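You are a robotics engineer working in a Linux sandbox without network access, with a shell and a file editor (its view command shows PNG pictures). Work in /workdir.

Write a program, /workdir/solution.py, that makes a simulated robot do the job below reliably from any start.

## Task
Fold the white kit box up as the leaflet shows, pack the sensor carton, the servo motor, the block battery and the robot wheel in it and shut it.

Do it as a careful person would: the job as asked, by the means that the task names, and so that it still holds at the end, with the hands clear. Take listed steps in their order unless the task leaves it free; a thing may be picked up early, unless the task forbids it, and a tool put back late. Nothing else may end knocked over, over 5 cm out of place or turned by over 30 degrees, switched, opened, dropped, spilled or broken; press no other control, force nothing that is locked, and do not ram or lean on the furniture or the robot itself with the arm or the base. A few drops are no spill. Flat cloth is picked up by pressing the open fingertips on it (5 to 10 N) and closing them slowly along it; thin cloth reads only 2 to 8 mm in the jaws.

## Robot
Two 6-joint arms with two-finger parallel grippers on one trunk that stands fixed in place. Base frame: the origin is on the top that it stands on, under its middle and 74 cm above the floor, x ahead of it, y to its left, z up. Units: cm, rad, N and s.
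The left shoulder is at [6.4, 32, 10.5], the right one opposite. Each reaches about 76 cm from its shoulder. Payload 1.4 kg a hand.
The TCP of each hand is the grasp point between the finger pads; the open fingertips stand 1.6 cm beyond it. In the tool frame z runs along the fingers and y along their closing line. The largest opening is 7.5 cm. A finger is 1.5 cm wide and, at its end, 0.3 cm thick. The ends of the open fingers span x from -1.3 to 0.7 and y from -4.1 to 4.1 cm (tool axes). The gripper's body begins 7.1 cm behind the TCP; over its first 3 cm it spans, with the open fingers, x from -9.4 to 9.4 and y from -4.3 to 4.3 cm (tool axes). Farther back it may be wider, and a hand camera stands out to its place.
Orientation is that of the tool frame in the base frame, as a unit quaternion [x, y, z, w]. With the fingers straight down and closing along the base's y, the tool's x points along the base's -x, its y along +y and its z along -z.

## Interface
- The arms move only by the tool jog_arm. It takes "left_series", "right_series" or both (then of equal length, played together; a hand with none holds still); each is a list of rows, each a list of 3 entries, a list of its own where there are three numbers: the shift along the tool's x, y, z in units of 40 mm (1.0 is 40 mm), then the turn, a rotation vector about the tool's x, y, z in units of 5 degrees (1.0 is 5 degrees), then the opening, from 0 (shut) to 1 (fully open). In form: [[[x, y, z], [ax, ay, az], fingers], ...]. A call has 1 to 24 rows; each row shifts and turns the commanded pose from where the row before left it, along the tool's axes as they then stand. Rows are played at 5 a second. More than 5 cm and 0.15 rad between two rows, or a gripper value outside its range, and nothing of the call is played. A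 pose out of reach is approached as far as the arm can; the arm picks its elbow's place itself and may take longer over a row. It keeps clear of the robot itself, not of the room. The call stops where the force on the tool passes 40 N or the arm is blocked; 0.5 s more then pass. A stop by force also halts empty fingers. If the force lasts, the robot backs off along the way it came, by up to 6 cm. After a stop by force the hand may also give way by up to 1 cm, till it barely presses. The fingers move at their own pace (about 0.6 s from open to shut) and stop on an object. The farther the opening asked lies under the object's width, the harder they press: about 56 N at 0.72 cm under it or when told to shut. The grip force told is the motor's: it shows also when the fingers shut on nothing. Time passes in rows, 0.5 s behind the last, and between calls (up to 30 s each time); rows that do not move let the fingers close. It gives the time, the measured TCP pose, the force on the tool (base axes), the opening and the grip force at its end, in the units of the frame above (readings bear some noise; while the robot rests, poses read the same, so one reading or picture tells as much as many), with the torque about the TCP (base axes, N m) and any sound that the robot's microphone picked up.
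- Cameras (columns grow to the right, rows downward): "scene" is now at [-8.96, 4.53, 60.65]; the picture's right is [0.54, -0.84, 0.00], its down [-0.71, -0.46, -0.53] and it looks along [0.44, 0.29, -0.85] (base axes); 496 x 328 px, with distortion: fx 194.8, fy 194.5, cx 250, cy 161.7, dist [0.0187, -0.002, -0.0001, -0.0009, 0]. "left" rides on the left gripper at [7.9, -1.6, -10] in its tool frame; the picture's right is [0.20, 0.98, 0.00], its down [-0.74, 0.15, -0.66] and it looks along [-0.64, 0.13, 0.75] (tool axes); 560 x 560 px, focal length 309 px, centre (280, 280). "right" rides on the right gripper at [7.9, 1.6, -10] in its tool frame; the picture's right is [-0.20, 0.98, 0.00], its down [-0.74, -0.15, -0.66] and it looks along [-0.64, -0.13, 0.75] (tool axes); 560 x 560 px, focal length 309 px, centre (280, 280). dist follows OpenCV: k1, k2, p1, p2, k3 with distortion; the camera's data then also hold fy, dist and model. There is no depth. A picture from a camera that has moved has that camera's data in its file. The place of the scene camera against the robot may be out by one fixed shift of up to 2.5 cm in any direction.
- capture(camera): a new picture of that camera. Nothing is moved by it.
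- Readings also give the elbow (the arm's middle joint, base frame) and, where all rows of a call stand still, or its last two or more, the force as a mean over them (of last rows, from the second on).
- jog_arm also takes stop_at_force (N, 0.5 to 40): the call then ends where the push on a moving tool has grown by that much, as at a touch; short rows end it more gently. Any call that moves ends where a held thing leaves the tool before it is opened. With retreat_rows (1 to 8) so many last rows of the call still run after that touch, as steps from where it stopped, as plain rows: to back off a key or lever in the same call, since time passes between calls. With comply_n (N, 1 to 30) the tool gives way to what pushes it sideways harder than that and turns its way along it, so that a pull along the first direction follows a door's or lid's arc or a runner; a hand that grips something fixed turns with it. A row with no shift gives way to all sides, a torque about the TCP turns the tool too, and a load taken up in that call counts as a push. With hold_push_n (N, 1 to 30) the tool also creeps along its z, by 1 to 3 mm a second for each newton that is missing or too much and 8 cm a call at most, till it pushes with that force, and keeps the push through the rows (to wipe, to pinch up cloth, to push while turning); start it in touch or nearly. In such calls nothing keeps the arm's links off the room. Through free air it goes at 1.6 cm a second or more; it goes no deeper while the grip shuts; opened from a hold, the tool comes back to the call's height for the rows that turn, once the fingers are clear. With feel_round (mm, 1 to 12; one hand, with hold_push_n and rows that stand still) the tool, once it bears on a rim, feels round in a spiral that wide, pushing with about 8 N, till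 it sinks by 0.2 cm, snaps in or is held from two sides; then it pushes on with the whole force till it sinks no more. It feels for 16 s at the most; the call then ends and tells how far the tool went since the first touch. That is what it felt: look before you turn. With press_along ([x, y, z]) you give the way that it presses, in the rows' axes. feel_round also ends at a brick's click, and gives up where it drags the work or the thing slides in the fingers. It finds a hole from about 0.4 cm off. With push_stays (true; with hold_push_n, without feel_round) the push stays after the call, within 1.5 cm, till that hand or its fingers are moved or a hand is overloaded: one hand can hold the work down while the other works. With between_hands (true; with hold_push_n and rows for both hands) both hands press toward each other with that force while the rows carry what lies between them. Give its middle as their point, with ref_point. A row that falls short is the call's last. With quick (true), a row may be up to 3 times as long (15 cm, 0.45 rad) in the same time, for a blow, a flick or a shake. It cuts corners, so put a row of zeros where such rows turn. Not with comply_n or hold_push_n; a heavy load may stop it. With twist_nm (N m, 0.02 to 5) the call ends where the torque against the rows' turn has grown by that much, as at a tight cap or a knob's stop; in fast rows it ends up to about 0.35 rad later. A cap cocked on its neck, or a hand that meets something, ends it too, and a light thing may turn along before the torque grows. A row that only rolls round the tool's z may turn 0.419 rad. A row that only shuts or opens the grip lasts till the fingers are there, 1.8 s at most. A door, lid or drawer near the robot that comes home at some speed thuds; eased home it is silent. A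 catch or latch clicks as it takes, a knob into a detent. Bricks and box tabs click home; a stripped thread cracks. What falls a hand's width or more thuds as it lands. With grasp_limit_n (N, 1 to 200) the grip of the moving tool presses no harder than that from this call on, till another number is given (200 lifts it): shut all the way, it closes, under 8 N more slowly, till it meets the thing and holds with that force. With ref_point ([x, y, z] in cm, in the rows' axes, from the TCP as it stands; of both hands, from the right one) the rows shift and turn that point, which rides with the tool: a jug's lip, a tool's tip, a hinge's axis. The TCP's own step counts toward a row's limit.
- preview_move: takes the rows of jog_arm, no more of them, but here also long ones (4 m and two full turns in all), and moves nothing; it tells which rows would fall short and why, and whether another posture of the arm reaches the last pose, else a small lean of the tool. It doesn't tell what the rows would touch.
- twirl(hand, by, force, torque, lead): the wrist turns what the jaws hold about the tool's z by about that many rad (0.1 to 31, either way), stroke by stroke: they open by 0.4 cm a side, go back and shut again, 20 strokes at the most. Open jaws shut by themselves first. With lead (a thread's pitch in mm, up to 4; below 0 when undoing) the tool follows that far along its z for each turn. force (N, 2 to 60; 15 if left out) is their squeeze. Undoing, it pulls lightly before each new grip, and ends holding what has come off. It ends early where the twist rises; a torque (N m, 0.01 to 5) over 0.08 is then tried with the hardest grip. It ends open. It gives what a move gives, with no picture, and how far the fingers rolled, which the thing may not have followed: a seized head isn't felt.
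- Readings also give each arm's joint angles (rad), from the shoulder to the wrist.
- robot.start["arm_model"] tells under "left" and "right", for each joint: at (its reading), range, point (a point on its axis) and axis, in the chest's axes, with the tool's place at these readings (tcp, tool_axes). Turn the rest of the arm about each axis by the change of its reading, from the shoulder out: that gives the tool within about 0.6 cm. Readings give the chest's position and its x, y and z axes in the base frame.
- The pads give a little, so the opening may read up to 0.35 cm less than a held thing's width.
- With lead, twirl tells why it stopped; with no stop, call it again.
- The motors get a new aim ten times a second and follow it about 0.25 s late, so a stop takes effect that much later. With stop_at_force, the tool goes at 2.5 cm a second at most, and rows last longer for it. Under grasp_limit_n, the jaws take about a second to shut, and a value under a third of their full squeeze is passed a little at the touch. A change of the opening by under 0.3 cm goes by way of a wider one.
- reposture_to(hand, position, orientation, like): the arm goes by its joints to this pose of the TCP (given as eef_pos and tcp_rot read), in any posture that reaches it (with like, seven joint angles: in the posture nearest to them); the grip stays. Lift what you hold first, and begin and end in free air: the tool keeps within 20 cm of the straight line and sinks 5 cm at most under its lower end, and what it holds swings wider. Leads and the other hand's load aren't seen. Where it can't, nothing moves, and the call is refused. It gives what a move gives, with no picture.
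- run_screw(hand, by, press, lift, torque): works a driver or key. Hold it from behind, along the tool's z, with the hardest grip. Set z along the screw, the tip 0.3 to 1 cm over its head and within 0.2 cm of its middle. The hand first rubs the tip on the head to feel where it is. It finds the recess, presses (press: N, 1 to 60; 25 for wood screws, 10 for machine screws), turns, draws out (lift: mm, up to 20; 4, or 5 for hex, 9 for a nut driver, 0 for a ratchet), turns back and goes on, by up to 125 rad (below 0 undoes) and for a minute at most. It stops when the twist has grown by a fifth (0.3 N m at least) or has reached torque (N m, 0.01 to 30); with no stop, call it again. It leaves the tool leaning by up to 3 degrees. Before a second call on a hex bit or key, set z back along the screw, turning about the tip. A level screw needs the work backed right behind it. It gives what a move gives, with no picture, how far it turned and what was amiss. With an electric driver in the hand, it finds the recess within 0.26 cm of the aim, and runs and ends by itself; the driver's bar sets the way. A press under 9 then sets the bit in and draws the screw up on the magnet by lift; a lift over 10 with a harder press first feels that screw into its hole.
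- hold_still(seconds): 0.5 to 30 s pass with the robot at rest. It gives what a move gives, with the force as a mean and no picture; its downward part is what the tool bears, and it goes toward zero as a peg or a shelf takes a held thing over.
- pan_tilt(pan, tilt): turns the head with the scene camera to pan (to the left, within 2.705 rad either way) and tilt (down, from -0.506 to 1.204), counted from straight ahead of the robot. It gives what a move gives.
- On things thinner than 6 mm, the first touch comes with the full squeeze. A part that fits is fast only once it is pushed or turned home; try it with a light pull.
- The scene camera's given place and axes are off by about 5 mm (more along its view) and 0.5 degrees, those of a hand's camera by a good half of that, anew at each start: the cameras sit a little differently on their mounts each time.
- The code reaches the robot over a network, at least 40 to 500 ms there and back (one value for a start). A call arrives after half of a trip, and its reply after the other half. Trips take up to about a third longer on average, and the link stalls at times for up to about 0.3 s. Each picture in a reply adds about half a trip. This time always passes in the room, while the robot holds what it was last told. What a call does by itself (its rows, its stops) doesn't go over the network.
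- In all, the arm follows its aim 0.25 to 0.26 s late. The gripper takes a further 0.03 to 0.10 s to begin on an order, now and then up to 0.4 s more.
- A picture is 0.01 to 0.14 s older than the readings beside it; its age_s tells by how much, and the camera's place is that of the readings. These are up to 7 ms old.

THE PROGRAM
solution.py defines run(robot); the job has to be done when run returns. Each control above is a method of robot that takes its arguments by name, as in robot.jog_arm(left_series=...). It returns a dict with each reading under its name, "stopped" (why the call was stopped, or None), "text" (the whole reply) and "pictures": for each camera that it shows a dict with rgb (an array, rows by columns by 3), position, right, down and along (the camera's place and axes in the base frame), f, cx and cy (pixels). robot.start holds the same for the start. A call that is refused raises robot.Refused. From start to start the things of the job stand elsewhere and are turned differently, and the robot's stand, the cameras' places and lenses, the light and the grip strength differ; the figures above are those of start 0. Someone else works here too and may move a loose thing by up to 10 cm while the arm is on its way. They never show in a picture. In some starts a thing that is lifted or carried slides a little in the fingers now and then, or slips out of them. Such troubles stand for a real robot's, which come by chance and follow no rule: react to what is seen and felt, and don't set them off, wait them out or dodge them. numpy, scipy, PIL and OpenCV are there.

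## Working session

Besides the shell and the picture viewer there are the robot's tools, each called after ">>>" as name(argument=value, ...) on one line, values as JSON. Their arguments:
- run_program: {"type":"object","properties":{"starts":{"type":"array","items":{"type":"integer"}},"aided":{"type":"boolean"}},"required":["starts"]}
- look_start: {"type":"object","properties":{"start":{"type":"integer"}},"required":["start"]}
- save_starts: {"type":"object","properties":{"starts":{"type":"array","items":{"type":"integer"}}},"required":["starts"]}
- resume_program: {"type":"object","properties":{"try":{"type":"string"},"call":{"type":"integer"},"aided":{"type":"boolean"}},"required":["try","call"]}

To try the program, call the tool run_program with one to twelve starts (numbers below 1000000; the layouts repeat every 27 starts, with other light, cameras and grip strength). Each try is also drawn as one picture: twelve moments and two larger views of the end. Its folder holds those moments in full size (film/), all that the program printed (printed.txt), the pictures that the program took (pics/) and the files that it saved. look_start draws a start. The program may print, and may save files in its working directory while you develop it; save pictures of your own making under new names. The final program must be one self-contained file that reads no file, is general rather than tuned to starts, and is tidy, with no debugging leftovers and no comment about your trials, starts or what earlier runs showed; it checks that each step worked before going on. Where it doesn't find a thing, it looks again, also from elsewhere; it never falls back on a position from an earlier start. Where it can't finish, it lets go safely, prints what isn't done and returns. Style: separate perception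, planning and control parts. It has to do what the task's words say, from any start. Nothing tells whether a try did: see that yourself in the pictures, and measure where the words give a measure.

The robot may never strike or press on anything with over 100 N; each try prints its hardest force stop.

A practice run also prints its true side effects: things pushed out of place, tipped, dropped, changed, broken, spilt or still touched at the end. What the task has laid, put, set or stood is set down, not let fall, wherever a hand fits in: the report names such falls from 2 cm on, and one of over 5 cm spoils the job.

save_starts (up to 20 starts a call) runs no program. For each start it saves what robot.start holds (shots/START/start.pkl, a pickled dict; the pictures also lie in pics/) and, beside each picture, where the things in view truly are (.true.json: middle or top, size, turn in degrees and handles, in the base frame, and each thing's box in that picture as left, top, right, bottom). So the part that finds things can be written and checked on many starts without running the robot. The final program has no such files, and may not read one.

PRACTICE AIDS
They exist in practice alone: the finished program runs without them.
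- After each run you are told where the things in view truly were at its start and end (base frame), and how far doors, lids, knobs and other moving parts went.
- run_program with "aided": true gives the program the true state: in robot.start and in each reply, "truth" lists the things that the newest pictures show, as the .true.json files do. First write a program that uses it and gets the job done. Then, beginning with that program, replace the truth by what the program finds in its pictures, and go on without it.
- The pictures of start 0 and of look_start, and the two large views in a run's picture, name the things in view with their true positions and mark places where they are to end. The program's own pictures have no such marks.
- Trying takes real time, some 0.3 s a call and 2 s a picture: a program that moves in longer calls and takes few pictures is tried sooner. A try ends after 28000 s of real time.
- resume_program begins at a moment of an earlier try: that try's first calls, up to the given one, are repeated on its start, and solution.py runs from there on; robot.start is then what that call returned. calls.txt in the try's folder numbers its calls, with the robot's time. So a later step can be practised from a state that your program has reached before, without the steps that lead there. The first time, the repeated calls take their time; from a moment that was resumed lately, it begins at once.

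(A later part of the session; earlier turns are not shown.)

```bash
cd /workdir && ls runs | tail -15 && ls runs/050_start115 && cat tools/o.sh && grep -E "^Not|!!|Error" /tmp/dry.txt | head -30; wc -l src/*.py
```

```text
047_start11
048_start0
049_start3
050_start108
050_start109
050_start111
050_start112
050_start113
050_start115
050_start118
050_start119
050_start121
050_start124
050_start129
050_start133
calls.txt
film
film.png
log0.pkl
log1.pkl
log2.pkl
out.txt
pics
printed.txt
solution.py
states.pkl
#!/bin/bash
# o.sh RUN START [from] [to] [grep -v pattern]
grep -vE "^steer|look . True|^touch|^gripped${5:+|$5}" runs/$1_start$2/out.txt | sed -E 's/ +/ /g; s/\. /  /g; s/ +/ /g; s/ t0$//; s/\[ /[/g; s/, 0\.[12]\]/]/; s/ w-?0\.0[0-9]//; s/, approached as far as the arm can//' | cut -c1-150 | awk -v a=${3:-0} -v b=${4:-99999} '{ if (match($0,/ t[0-9]+( |$)/)) { x=substr($0,RSTART+2,RLENGTH-2)+0; if (x>t) t=x } if (t>=a && t<=b) print }'
Not done: fold the box up, pack the parts, shut the lid (the wing is out of reach).
   !!the hands do not reach it EdgeL:si-1[1.0] Overb:si-1[2.1] move:inwa 
   !!the hands do not reach it move:si-1 
   !!the hands do not reach it EdgeL:si-1[1.4] Overb:si-1[2.1] move:inwa 
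   !!the hands do not reach it move:li 
   !!the hands do not reach it move:li 
   !!the hands do not reach it move:li 
Not done: pack the parts, shut the lid (not all parts lie in the box).
Not done: shut the lid (the lid is out of reach).
   !!the hands do not reach it move:si-1 
   !!the hands do not reach it EdgeL:si-1[1.0] Overb:si-1[2.1] move:inwa 
   !!the hands do not reach it move:li 
   !!the hands do not reach it move:li 
   !!the hands do not reach it move:li 
   !!the hands do not reach it move:li 
   !!the hands do not reach it move:li 
   !!the hands do not reach it
   234 src/a_geometry.py
   464 src/b_track.py
   234 src/b_zscene.py
   239 src/c_plan.py
   663 src/c_shapes.py
   278 src/c_zplanner.py
   165 src/d_control.py
   738 src/e_job.py
     4 src/f_run.py
  3019 total
```

```bash
cd /workdir && cat src/e_job.py
```

```text
# ======================================================================================================
# The job
# ======================================================================================================

class Failed(Exception):
    pass


class Changed(Exception):
    """A look has shown that things are not as a plan took them to be."""


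class Job:
    MOST_TIME = 4000

    def __init__(self, robot):
        self.robot, self.estimate = robot, Estimate()
        self.arms, self.room = Arms(robot, self.estimate), Room(self.estimate)
        self.planner = Planner(self.estimate, self.room)
        self.holding, self.parts, self.packed, self.tray = {}, {}, set(), None
        self.lifts, self.tries = collections.Counter(), collections.Counter()
        self.task, self.choice, self.undone = None, None, {}

    @property
    def angles(self):
        return self.estimate.angles

    def note(self, tag, hand=None):
        pass

    # --- looking with the head ---

    def head_views(self, pans, tilt=1.0):
        views = []
        for pan in np.clip(pans, -2.7, 2.7):
            self.robot.pan_tilt(pan=float(pan), tilt=tilt)
            views.append(View(self.robot.capture(camera='scene')['pictures']['scene']))
            hide_robot(views[-1], [self.balls(hand) for hand in HANDS])
        return views

    def views_of(self, place, offsets=(-0.5, 0.5)):
        return self.head_views(np.arctan2(place[1], place[0] + 16) + np.array(offsets))

    def scan_room(self):
        """Finds the table, the walls, the blank, the leaflet and the tray; where one does not show, again with the arms drawn in."""
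        views = self.head_views(np.linspace(2.4, -2.4, 7))
        edges = table_edges(views)
        self.room.furnish(edges, [beyond(edge, edges, views) for edge in edges])
        leaflet_showed = 0.3
        for tilt in (1.1, 0.9, None):
            (box, box_shows), (tray, tray_shows) = find_box(views, self.angles, edges), find_tray(views, edges)
            self.estimate.place_box(box, 1.0, 0.03)
            self.place_tray(tray)
            for view in views:
                view.hide(set_at(np.vstack([panel.outline for panel in PANELS.values()]) @ np.eye(2, 3), box))
            leaflet, leaflet_shows = find_leaflet(views, edges, np.array([0 * X, *map(shoulder, HANDS), self.estimate.origin, tray * [1, 1, 0]]))
            if leaflet_shows > leaflet_showed:
                self.room.solids['leaflet'], leaflet_showed = Solid(leaflet + unit(leaflet - leaflet.mean(0))), leaflet_shows
            self.note('room %s box %s %.2f tray %s %.2f leaflet %s %.2f' % (edges[:, 2].round(), box * [1, 1, 57.3], box_shows, tray[:2], tray_shows, leaflet.mean(0)[:2], leaflet_shows))
            if box_shows > 0.5 and tray_shows > 0.4 and (leaflet_shows > 0.4 or tilt != 1.1):
                return
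            if tilt:
                self.park_both()
                views = self.head_views(np.linspace(-2, 2, 6), tilt)
        raise Failed('the flat box or the tray is nowhere to be seen')

    def place_tray(self, pose):
        self.tray, self.room.solids['tray'] = pose, Solid(set_at(block(TRAY_SIZE + [1, 1, 1.2]), pose))

    def check_tray(self, views):
        pose, shows = find_tray(views, self.room.table_edges, self.tray)
        if shows > 0.5:
            self.place_tray(pose)

    def refind_box(self):
        """Seeks the box with the head camera; where it does not show clearly, again with the arms drawn in."""
        for least in (0.6, 0.3):
            pose, shows = find_box(self.views_of(self.estimate.origin), self.angles, self.room.table_edges, self.estimate.x[36:])
            self.note('refind %s %.2f' % (pose * [1, 1, 57.3], shows))
            if shows > least:
                self.planner.forgive()
                return self.estimate.place_box(pose, 1.0, 0.05)
            self.park_both()

    # --- looking with the hands ---

    def balls(self, hand):
        return arm_balls(hand, self.arms.joints(hand), self.arms.width(hand))

    def hand_view(self, hand):
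        view, (p, R) = View(self.robot.capture(camera=hand)['pictures'][hand]), self.arms.pose(hand)
        view.stated = copy.copy(view)
        self.estimate.correct(view, hand, self.arms.joints(hand))
        hide_own_hand(view, p, R, self.arms.width(hand))
        hide_robot(view, [self.balls(OTHER[hand])])
        if hand in self.arms.carrying:
            view.hide(p + block((5.5, self.arms.width(hand), 2.4)) @ R.T)
        return view

    def look(self, hand):
        """Fits the box in a new picture: True if it matches, False if not, None if too little of it is in view."""
        self.view, q = self.hand_view(hand), self.arms.joints(hand)
        seen = self.estimate.fit_box(self.view, hand, q, 0.63)
        if seen is False:
            self.estimate.doubt_everything()
            seen = self.estimate.fit_box(self.view, hand, q, 0.52)
        return seen

    def confirm(self, hand, hinges=()):
        """Makes sure, just before a hand goes to the card, that the box and these hinges are as planned."""
        pose, angle = self.estimate.x[36:].copy(), sum(self.angles[name] for name in hinges)
        if self.look(hand) is False:
            raise Changed('the box is not where it was')
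        if Moves.apart(pose, self.estimate.x[36:]) > 2.5 or abs(sum(self.angles[name] for name in hinges) - angle) > 9:
            raise Changed('the box has moved')

    def survey(self, hand, hinges=()):
        """Looks at the box from where its place and these hinges show best, and from elsewhere till they are sure."""
        sure = {name: 7.5 if name == 'inner wall' else 4 for name in hinges if name != 'wall top'}
        matches, believed = 0, self.estimate.x[36:].copy()
        for tried in range(7):
            if tried == 3 and OTHER[hand] not in self.arms.carrying:
                self.park_both()
                hand = OTHER[hand]
            q = self.planner.viewpoint(hand, hinges, self.arms.goal[hand], self.balls(OTHER[hand]), tried > 0)
            if q is not None:
                with contextlib.suppress(Blocked):
                    self.go_to(hand, q, 0.0)
            seen = self.look(hand)
            matches += bool(seen)
            if matches > 1 or matches and (tried > 3 or all(self.estimate.angle_spread[name] < limit for name, limit in sure.items())):
                return
            if not matches and tried % 2:
                self.refind_box()
            elif not matches and tried:
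                self.estimate.place_box(believed, 1.5, 0.08)
        raise Failed('the box does not show as it should')

    def calibrate(self, hand):
        """Learns an arm's errors from views of the flat box, and its camera's seat from where the open fingers show."""
        greys = []
        for q in self.planner.calibration_postures(hand, self.balls(OTHER[hand])):
            with contextlib.suppress(Blocked):
                self.go_to(hand, q, FULL_OPENING)
                if self.look(hand) is False:
                    self.refind_box()
                    self.go_to(hand, q, FULL_OPENING)
                    self.look(hand)
                greys.append(self.view.rgb.mean(2))
                stated = self.view.stated, *self.arms.read_pose(hand)
        error = camera_seat_error(np.percentile(greys, 70, axis=0).astype(np.float32), *stated) if greys else None
        if error is not None:
            self.estimate.camera_seat[hand] = error
        self.park(hand)

    def overlook(self, place, elsewhere=False):
        """A view from above of this place with the nearer hand's camera, or with the other's; None if neither gets there."""
        for hand in sorted(HANDS, key=lambda hand: -SIDE[hand] * place[1]):
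            self.park(OTHER[hand])
            q = self.planner.overlook(hand, place * [1, 1, 0], self.arms.goal[hand], self.balls(OTHER[hand]), elsewhere)
            if q is not None:
                with contextlib.suppress(Blocked):
                    self.go_to(hand, q, 0.0)
                    if np.linalg.norm((place - self.estimate.origin)[:2]) < 10:
                        self.look(hand)
                    return self.hand_view(hand)
        return None

    def see_part(self, view, name):
        """The place and the yaw of a part in a hand's view, or None."""
        near = spot_part([view], name, self.room.table_edges)
        if near is not None:
            place, yaw, overlap = fit_part(view, name, near)
            self.note('see %s %s %.0f %.2f' % (name, place[:2], np.degrees(yaw), overlap))
            if overlap > 0.5 and (abs(view.project(place + block((5, 5, 2))) / view.size - 0.5) < 0.5).all():
                return place, yaw
        return None

    def find_parts(self, names, places):
        """Looks for these parts at these places, then all over the table, and then at these places from elsewhere."""
        def look_at(place, elsewhere=False):
            view = self.overlook(place, elsewhere) if place is not None and missing else None
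            for name in list(missing) if view else ():
                if found := self.see_part(view, name):
                    self.parts[name] = Part(name, *found)
                    missing.remove(name)

        missing = list(names)
        for place in places:
            look_at(place)
        if missing:
            self.park_both()
            views = self.head_views((-1.6, -0.8, 0, 0.8, 1.6))
            self.check_tray(views)
            for name in list(missing):
                look_at(spot_part(views, name, self.room.table_edges))
        for place in places * 2:
            look_at(place, True)
        return missing

    # --- moving ---

    def on_box(self, stops):
        return [stop.seen_from(self.estimate.origin, self.estimate.heading) for stop in stops]

    def here(self, hand):
        p, R = self.estimate.true_pose(hand, self.arms.goal[hand])
        heading = self.estimate.heading
        return Stop((p - self.estimate.origin) @ heading, heading.T @ R, self.arms.opening[hand], np.zeros(3))

    def follow(self, hand, stops, grip_limit=None):
        self.arms.follow({hand: self.on_box(stops)}, grip_limit)

    def glide(self, hand, stops, step=1.5):
        self.follow(hand, through([self.here(hand)] + stops, step))

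    def steer(self, hand, stops):
        """Pushes card along an arc of stops. The aim stays just ahead of the hand, and the force grows till the card gives."""
        places, offset, share, at = np.array([stop.place for stop in stops]), np.zeros(3), 1.0, 0
        ahead = unit(np.gradient(places, axis=0))
        for _ in stops:
            part = stops[at + 1:at + 3]
            self.follow(hand, [stop.but(place=stop.place + offset, force=share * stop.force) for stop in part])
            lag, give = (vector @ self.estimate.heading for vector in self.arms.lag_and_give(hand, *self.on_box(part[-1:])))
            errors = places - (part[-1].place - lag)
            at = np.linalg.norm(errors[max(at - 2, 0):at + 6], axis=1).argmin() + max(at - 2, 0)
            self.note('steer %d/%d %.1f %s' % (at, len(stops), share, offset.round(1)), hand)
            if at > len(stops) - 3:
                break
            share = np.clip(share + lag @ ahead[at] / (abs(give @ ahead[at]) + 1), 0.4, 2.2)
            offset = np.clip(0.9 * offset + 0.7 * (errors[at] - ahead[at] * (errors[at] @ ahead[at])), -1.5, 1.5)
        return stops[-1].shifted(offset)

    def missing_force(self, hand, stop):
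        """How much harder a hand has to push to get to this stop."""
        way = unit(stop.force)
        lag, give = (vector @ self.estimate.heading @ way for vector in self.arms.lag_and_give(hand, *self.on_box([stop.but(force=way)])))
        return (abs(lag) > 0.08) * lag / (give + 0.05)

    def lean_on(self, hand, stop, seconds):
        """Brings a hand to a stop against the spring of the card and keeps it there, with whatever force that takes."""
        way, force, until = unit(stop.force), 0.8 * np.linalg.norm(stop.force), self.arms.reading['time'] + seconds + 2
        while (left := until - self.arms.reading['time']) > 0.5:
            self.follow(hand, [stop.but(force=force * way)])
            before, force = force, np.clip(force + self.missing_force(hand, stop), 0, 13)
            if force == before:
                self.arms.wait(np.clip(left - 1, 0.5, 5))

    def go_to(self, hand, q, opening):
        self.let_go(hand)
        width, margin = max(opening, self.arms.width(hand)), 2
        if hand in self.arms.carrying:
            width, margin, opening = FULL_OPENING, 2.6, self.arms.opening[hand]
        for _ in range(2):
            way = self.room.route(hand, self.arms.goal[hand], q, width, self.balls(OTHER[hand]), margin)
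            if way is not None:
                return self.arms.travel(hand, way, opening)
            if OTHER[hand] in self.holding or q is PARKED:
                break
            self.park(OTHER[hand])
        raise Blocked(f'no free way for the {hand} arm')

    def fly(self, hand, stop):
        stop, = self.on_box([stop])
        self.go_to(hand, within_limits(hand, self.estimate.joints_for(hand, stop.tcp, stop.axes)), stop.opening)

    def park(self, hand):
        if np.abs(PARKED - self.arms.goal[hand]).max() > 0.01:
            self.go_to(hand, PARKED, self.arms.opening[hand])

    def park_both(self):
        for hand in sorted(HANDS, key=lambda hand: hand in self.holding):
            with contextlib.suppress(Blocked):
                self.park(hand)
        for hand in HANDS:
            self.park(hand)

    def hold(self, hand, stop):
        now = self.holding.get(hand)
        if now is None or not np.allclose(now.tcp, stop.tcp) or not np.allclose(now.axes, stop.axes):
            self.let_go(OTHER[hand])
            self.park(OTHER[hand])
            self.planner.bad_holds.append((hand, stop.place))
            self.fly(hand, way_into(stop)[0])
            self.planner.bad_holds.pop()
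            self.confirm(hand)
            self.planner.bad_holds.append((hand, stop.place))
            self.glide(hand, way_into(stop)[1:-2])
            if stop.place[2] > 1:
                self.arms.settle(hand)
            self.glide(hand, way_into(stop)[-2:])
            self.note('holds', hand)
            self.check_hold(hand, stop)
            self.planner.bad_holds.pop()
        elif not np.allclose(now.force, stop.force):
            self.follow(hand, between(now, stop))
        self.holding[hand] = stop

    def check_hold(self, hand, stop):
        if self.arms.lag_and_give(hand, *self.on_box([stop]))[0][2] > 1.5:
            raise Blocked(f'the {hand} hand has slipped off')

    def let_go(self, hand):
        stop = self.holding.pop(hand, None)
        if stop is not None:
            self.follow(hand, through(way_into(stop)[::-1], 2))

    def withdraw(self):
        """Gets both hands off the card after a move has gone wrong."""
        for hand in sorted(HANDS, key=lambda hand: hand in self.holding):
< truncated lines 313-429 >
...self.begin(task)
        self.follow(hand, closer)
        self.lean_on(hand, self.steer(hand, arc), task.dwell)
        self.note('held', hand)
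        self.end(hand, leave, task.outcome)

    def square(self, task):
        hand, (grip, _, leave) = self.begin(task)
        self.follow(hand, grip * 3, 40)
        self.arms.wait(4)
        self.note('gripped', hand)
        self.end(hand, leave, task.outcome)

    def roll_front(self, task):
        hand, (arc, shut) = self.begin(task)
        option, clicks = self.choice[2], self.arms.clicks
        self.follow(hand, arc)
        self.note('bent', hand)
        self.follow(hand, shut * 2, 200)
        self.note('shut', hand)
        pinch = shut[0]
        for _ in range(3):
            if self.arms.clicks > clicks or not 0.6 < self.arms.width(hand) < 1.6:
                break
            pinch = self.latch_front(hand, pinch, FrontLatch(task.angles, hand, *option[:2], option[3]))
        latched = self.arms.clicks > clicks
        free = pinch.but(opening=3.0 if latched else FULL_OPENING)
        self.end(hand, [free] * 3 + between(free, from_above(free, 8), 2), task.outcome if latched else task.undone)

    def latch_front(self, hand, pinch, task):
        """Presses the wall top down with the other hand; the pinch is eased meanwhile, so that the inner wall can sink."""
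        other, clicks = OTHER[hand], self.arms.clicks
        self.let_go(other)
        self.park(other)
        choice = self.planner.choose(task)[1]
        if choice is None:
            return pinch
        better, (hover, over, above, last, press) = task.pinch(*choice[1]), way_into(choice[2])
        if not np.allclose(better.axes, pinch.axes):
            self.follow(hand, [pinch.but(opening=2.0)] * 2 + between(pinch.but(opening=2.0), better.but(opening=2.0), 0.7))
            self.follow(hand, [better] * 3)
        self.holding[hand], eased = better, better.but(opening=self.arms.width(hand) + 0.4)
        self.fly(other, hover)
        self.glide(other, [over, above])
        self.arms.settle(other)
        self.follow(other, [last])
        self.note('top', other)
        for force in (12, 22, 28):
            press = press.but(force=-force * (Z + 0.2 * X))
            with contextlib.suppress(OutOfReach):
                self.follow(other, between(last, press))
            last = press
            if force > 20:
                rocked = better.but(axes=turn(Y, -0.2) @ better.axes)
                self.follow(hand, [eased] * 3 + [better] * 3)
                self.note('eased', hand)
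                if force > 25 and self.arms.clicks < clicks + 2:
                    self.follow(hand, between(better, rocked, 1, 0.04) + [rocked.but(opening=eased.opening)] * 2 + [eased] * 2 + [better] * 3)
                    self.note('rocked', hand)
        self.holding = {other: press}
        self.park(other)
        return better

    def lift_lid(self, task):
        hand, (grip, lift, leave) = self.begin(task)
        self.follow(hand, grip, 15)
        self.follow(hand, lift)
        self.note('bent', hand)
        self.end(hand, leave, task.outcome)

    def option_for(self, task):
        choice = self.planner.choose(task)[1]
        if choice is None:
            raise Changed('the hands do not reach it')
        return choice[1]

    def shut_lid(self, task):
        """One hand swings the lid down and backs it, the other tucks the flap in; then the first presses the lid home."""
        hand, (arc,) = self.begin(task)
        other, press = OTHER[hand], task.sequel(hand, self.choice[2])
        option = self.option_for(press)
        tuck, (spread, backing, *keeping, home, leave) = press.sequel(hand, option), press.legs(*option)
        tucking = tuck.legs(*self.option_for(tuck))
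        self.follow(hand, arc)
        self.arms.wait(task.dwell)
        self.note('bent', hand)
        self.expect({name: (task.swung(task.end)[name], 6) for name in task.hinges})
        self.park(other)
        self.follow(hand, through(arc[-1:] + spread, 0.5) + backing)
        self.note('backing', hand)
        self.expect({name: (press.still[name], 5) for name in task.hinges})
        self.holding[hand] = backing[-1]
        self.tuck_flap(other, tucking, keeping)
        self.follow(hand, home)
        self.lean_on(hand, home[-1], 15)
        self.note('pressed', hand)
        del self.holding[hand]
        self.end(hand, leave, task.outcome)

    def tuck_flap(self, hand, legs, backing):
        """Folds the flap in against the other hand, pushing harder if that takes more, and guides it down."""
        def together(own, others):
            self.arms.follow({arm: self.on_box([stop.but(force=stop.force + way * more * X) for stop in stops])
                              for arm, stops, way in ((hand, own, -1), (OTHER[hand], others, 1))})
            self.note('tuck', OTHER[hand])
            self.note('tuck %.1f' % more, hand)

        (approach, fold_in, guide, away), (folding, entering, keeping), more = legs, backing, 0.0
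        self.fly(hand, approach[0])
        self.look(hand)
        self.glide(hand, approach)
        self.arms.settle(hand)
        self.follow(hand, between(approach[-1], fold_in[0], 0.7))
        self.note('at flap', hand)
        together(fold_in, folding)
        for _ in range(2):
            missing = self.missing_force(hand, fold_in[-1])
            if missing > 0.5:
                more = min(more + missing, 4)
                together(fold_in[-1:], folding[-1:])
        together(guide, entering)
        more = 0.0
        together(away, keeping)

    def perform(self, task):
        actions = {EdgeLift: self.lift_edge, Overbend: self.overbend, EarFold: self.bend, Square: self.square,
                   FrontRoll: self.roll_front, LidLift: self.lift_lid, LidSwing: self.bend, LidShut: self.shut_lid}
        actions[type(task)](task)

    def attempt(self, action, *arguments):
        """Does an action; where an arm is stopped on the way or things have changed, it frees the hands and looks at the box anew."""
        if self.arms.reading['time'] > self.MOST_TIME:
            raise Failed('it takes too long')
        self.task, self.choice, self.undone = None, (0, 'left', None), {}
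        try:
            action(*arguments)
        except (Blocked, Changed) as trouble:
            self.note('BLOCKED ' + str(trouble)[:80])
            doubtful = self.task.outcome if self.task else {}
            if isinstance(trouble, Blocked):
                if self.task:
                    self.planner.distrust(self.task, *self.choice[1:], 0.8)
                self.expect({**{name: (self.angles[name], 12) for name in doubtful}, **self.undone})
                self.withdraw()
            with contextlib.suppress(Blocked):
                self.put_back()
                self.survey(self.choice[1], doubtful)

    def fold_up(self, stages):
        """Does what is left of these stages, always the earliest first, moving the box where the hands do not reach."""
        moves, last = 0, None
        while due := [(i, name) for i, (names, kinds) in enumerate(stages) for name in names
                      if any(kind.due(self.angles, name, self.tries[kinds, name]) for kind in kinds)]:
            stage, name = due[0]
            plans = [list(itertools.islice(agenda(self.angles, stages[stage:], name, self.tries), 4)) for i, name in due if i == stage]
            tasks = next((plan for plan in plans if self.planner.worth_at(plan[:1])), None)
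            name, kinds = (tasks or plans[0])[0].name, stages[stage][1]
            self.tries[kinds, name] += bool(tasks)
            moves = 0 if tasks else moves + 1
            if self.tries[kinds, name] > 5 * len(kinds) + 2 or moves > 6:
                raise Failed(f'the {name if isinstance(name, str) else name[0]} ' + ('does not stay folded' if tasks else 'is out of reach'))
            self.note(f'== {type(tasks[0]).__name__ if tasks else "move"} {name}')
            if tasks:
                self.attempt(self.perform, tasks[0])
                if (kinds, name) != last:
                    self.planner.lenience, last = 0.0, (kinds, name)
            else:
                self.attempt(self.make_room, plans[0])

    # --- packing ---

    def pack_all(self):
        """Packs the parts in their order, and looks into the box at the end to see that all lie right."""
        self.expect({name: (self.angles[name], 0) for name in FRONT_PARTS + FRONT_EARS})
        last_seen = dict.fromkeys(PARTS, self.tray)
        for _ in range(20):
            name = next((name for name in PARTS if name not in self.packed), None)
            if name is None and self.check_packed():
                return
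            if name is not None:
                if name not in self.parts:
                    unknown = [other for other in PARTS if other not in self.parts and other not in self.packed]
                    self.attempt(self.find_parts, unknown, [last_seen[name]] + [self.estimate.origin] * (last_seen[name] is not self.tray))
                if name in self.parts:
                    last_seen[name] = self.parts[name].place
                    self.note('== pack ' + name)
                    self.attempt(self.pack, name)
        raise Failed('not all parts lie in the box')

    def check_packed(self):
        """Looks for all parts; those that show elsewhere than well inside the box have to be packed anew."""
        self.parts = {}
        self.attempt(self.find_parts, PARTS, [self.estimate.origin])
        self.parts = {name: part for name, part in self.parts.items() if not part.packed(self.estimate.origin, self.estimate.heading)}
        self.packed = set(PARTS) - set(self.parts)
        return not self.parts

    def pack(self, name):
        """Takes a part up and sets it down in the box, or first moves the box to where that can be done."""
        part = self.parts[name]
        if part.packed(self.estimate.origin, self.estimate.heading) and np.linalg.norm(self.on_table(part.slot) - part.place) < 1.2:
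            return self.packed.add(self.parts.pop(name).name)
        others = [other for other in self.parts.values() if other is not part]
        tasks = [Pack(self.angles, part, hand, self.planner.grips(hand, part, others)) for hand in HANDS]
        (worth, choice), task = max(((self.planner.choose(task), task) for task in tasks), key=lambda pair: (pair[0][0], len(pair[1].options)))
        if not task.options:
            raise Failed(f'the {name} is out of reach')
        if choice is None:
            return self.make_room([task])
        hand, option = choice[:2]
        self.choice, self.task = (worth, hand, option), task
        self.planner.distrust(task, hand, option, 0.3)
        self.let_go(hand)
        self.park(OTHER[hand])
        if self.take(hand, part, option):
            self.set_down(hand, task, option)
            self.packed.add(name)

    def on_table(self, spot):
        return self.estimate.origin + self.estimate.heading @ [*spot, CARD]

    def take(self, hand, part, option):
        """Takes a part up, unless a last look shows that it lies otherwise than planned."""
        self.fly(hand, from_above(self.at_part(part, option), 9))
        view = self.hand_view(hand)
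        del self.parts[part.name]
        if found := self.see_part(view, part.name):
            moved, (part, turned) = np.linalg.norm(found[0] - part.place), part.seen_at(*found)
            if moved > 2.5 or turned > 0.25:
                self.parts[part.name] = part
                return False
        else:
            near = spot_part([view], part.name, self.room.table_edges)
            self.tries[part.name] += 1
            if self.tries[part.name] < 2 or near is None or np.linalg.norm(near - part.place) > 2:
                return False
        grip = self.at_part(part, option)
        self.glide(hand, [from_above(grip, 5), grip.shifted(2.2 * Z)])
        self.arms.settle(hand)
        self.glide(hand, [grip], 0.7)
        self.note('ready', hand)
        shut = grip.but(opening=part.narrowest(option[0]) - 1.4)
        self.follow(hand, [shut] * 3, 25)
        self.note('taken', hand)
        if not part.narrowest(option[0]) - 0.85 < self.arms.width(hand) < part.across(option[0]) + 0.45:
            raise Blocked(f'the {part.name} is not between the fingers')
        self.arms.carrying[hand] = part, option
        self.glide(hand, [from_above(shut, Pack.HEIGHT)])
        return True

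    def set_down(self, hand, task, option):
        (approach, down, leave), width = task.legs(*option), self.arms.width(hand)
        self.fly(hand, approach[0])
        self.confirm(hand)
        self.glide(hand, approach)
        self.arms.settle(hand)
        if self.arms.width(hand) < width - 0.7:
            self.arms.carrying.clear()
            raise Blocked(f'the {task.name} has slipped out')
        self.follow(hand, down)
        self.note('down', hand)
        self.arms.carrying.clear()
        self.follow(hand, leave[:-1] + between(*leave[-2:], 1.5), 200)

    def put_back(self):
        """Sets what a hand still carries down where it was taken."""
        for hand, (part, option) in list(self.arms.carrying.items()):
            free = self.at_part(part, option)
            shut = free.but(opening=self.arms.opening[hand])
            self.fly(hand, from_above(shut, Pack.HEIGHT))
            self.glide(hand, [shut.shifted(Z), shut], 1)
            self.arms.carrying.clear()
            self.follow(hand, [free] * 3 + between(free, from_above(free, 9), 1.5), 200)

    def at_part(self, part, option):
        heading = self.estimate.heading
        return part.grip(*option[:2]).seen_from((part.place - self.estimate.origin) @ heading, heading.T @ part.axes)

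    # --- the whole job ---

    def shut(self):
        """Shuts the lid, and sees that it stays shut with the hands clear."""
        while True:
            self.fold_up([LAST_STAGE])
            self.park_both()
            self.arms.wait(10)
            self.estimate.expect('lid', self.angles['lid'], 6)
            self.survey(self.choice[1], ['lid'])
            if not LidShut.due(self.angles, 'lid', 0):
                return

    def prepare(self):
        self.scan_room()
        self.park_both()
        for hand in sorted(HANDS, key=lambda hand: -SIDE[hand] * self.estimate.origin[1]):
            self.calibrate(hand)

    def carry_out(self):
        steps = [('find the things', self.prepare), ('fold the box up', lambda: self.fold_up(STAGES)),
                 ('pack the parts', self.pack_all), ('shut the lid', self.shut)]
        try:
            while steps:
                steps[0][1]()
                del steps[0]
        except (Failed, Blocked) as trouble:
            print(f'Not done: {", ".join(name for name, _ in steps)} ({trouble}).')
            self.withdraw()
        for clear in (self.put_back, self.park_both):
            with contextlib.suppress(Blocked):
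                clear()
```

```bash
cd /workdir && sed -n 310,432p src/e_job.py
```

```text
    def withdraw(self):
        """Gets both hands off the card after a move has gone wrong."""
        for hand in sorted(HANDS, key=lambda hand: hand in self.holding):
            self.holding.pop(hand, None)
            for _ in range(3):
                now, width = self.here(hand), self.arms.width(hand)
                wider = FULL_OPENING if self.undone else min(width + 2.5, FULL_OPENING)
                free = now.but(opening=wider if width > 0.15 and hand not in self.arms.carrying else now.opening)
                try:
                    if now.place[2] < 9:
                        self.follow(hand, [now.but(opening=free.opening)] * 3 + between(free, from_above(free, 9)), 200)
                    break
                except Blocked:
                    with contextlib.suppress(Blocked):
                        self.arms.retrace(hand)
        self.estimate.box_may_have_moved(0.6, 0.04)

    def begin(self, task):
        """Picks a hand and an option for a task, sets the other hand, and brings the first one to the card."""
        worth, choice = self.planner.choose(task)
        if choice is None:
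            raise Changed('the hands do not reach it')
        hand, option, hold = choice
        self.choice, self.task = (worth, hand, option), task
        self.planner.distrust(task, hand, option, task.retry_cost)
        if hold is None:
            self.let_go(hand)
            self.park(OTHER[hand])
        else:
            self.hold(OTHER[hand], hold)
        approach, *legs = task.legs(*option)
        self.fly(hand, approach[0])
        self.confirm(hand, task.hinges)
        self.glide(hand, approach)
        self.arms.settle(hand)
        self.note('ready', hand)
        self.undone = task.undone
        return hand, legs

    def expect(self, expected):
        for name, (angle, spread) in expected.items():
            self.estimate.expect(name, angle, spread)

    def end(self, hand, leave, expected):
        self.follow(hand, leave, 200)
        self.undone = {}
        self.estimate.box_may_have_moved(0.3, 0.01)
        self.expect(expected)
        self.survey(hand, expected)
        self.note('left', hand)

    def slide(self, way):
        """Slides the box along a way, or along as much of it as one grip allows."""
        for count in np.unique(np.linspace(len(way), 1, 7).astype(int))[::-1]:
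            task = Slide(self.angles, way[:count])
            if self.planner.choose(task)[0] > -0.3:
                break
        else:
            self.planner.lenience += 0.35
        hand, (grip, carry, leave) = self.begin(task)
        self.follow(hand, grip, 40)
        self.note('gripped', hand)
        self.follow(hand, carry)
        self.follow(hand, leave, 200)
        self.estimate.x[36:] += self.estimate.heading @ task.poses[-1]
        self.planner.forgive()
        self.estimate.box_may_have_moved(0.6, 0.04)
        self.estimate.expect(self.choice[2][0], 88, 4)
        self.survey(hand)
        self.note('slid', hand)

    def make_room(self, tasks):
        """Slides the box to where the first of these tasks, and as many as can be of the next ones, can be done."""
        if self.planner.worth_at(tasks[:1]):
            return
        self.check_tray(self.views_of(self.tray, (0,)))
        moves, best, tried = Moves(self.estimate, self.room), (0, None), 0
        for tried, node in enumerate(itertools.islice(moves.promising(tasks), 60)):
            worths = self.planner.worth_at(tasks, moves.poses[node])
            merit = len(worths) + max(min(worths, default=0), -1.5) / 2
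            best = max(best, (merit, node), key=lambda pair: pair[0])
            if best[0] > len(tasks) + 0.25 - tried / 15 and best[1] is not None:
                break
        goal = best[1]
        self.note('goal %s %.1f %d' % (goal and moves.poses[goal] * [1, 1, 57.3], best[0], tried))
        if goal is None:
            self.planner.lenience += 0.7
            return
        for slides in range(6):
            self.slide(moves.way_to(goal))
            moves = Moves(self.estimate, self.room)
            if moves.apart(moves.now, moves.poses[goal]) < 1.5 + slides:
                return

    # --- folding ---

    def lift_edge(self, task):
        task.press, task.squeeze, task.dip = task.EFFORTS[self.lifts[task.name] % len(task.EFFORTS)]
        self.lifts[task.name] += 1
        hand, (down, touch, firm, lift, leave) = self.begin(task)
        self.follow(hand, down)
        self.follow(hand, touch, 10)
        self.follow(hand, firm)
        self.follow(hand, firm[-1:], task.squeeze)
        self.note('touch', hand)
        self.follow(hand, lift)
        self.note('lifted', hand)
        self.end(hand, leave, task.outcome)

    def bend(self, task):
        """Follows a task's arc, and keeps the card bent for a while so that it springs back less."""
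        hand, (arc, leave) = self.begin(task)
        self.follow(hand, arc)
        self.note('bent', hand)
        if task.dwell:
            self.arms.wait(task.dwell)
        self.end(hand, leave, task.outcome)

    def overbend(self, task):
        hand, (closer, arc, leave) = self.begin(task)
        self.follow(hand, closer)
        self.lean_on(hand, self.steer(hand, arc), task.dwell)
        self.note('held', hand)
```

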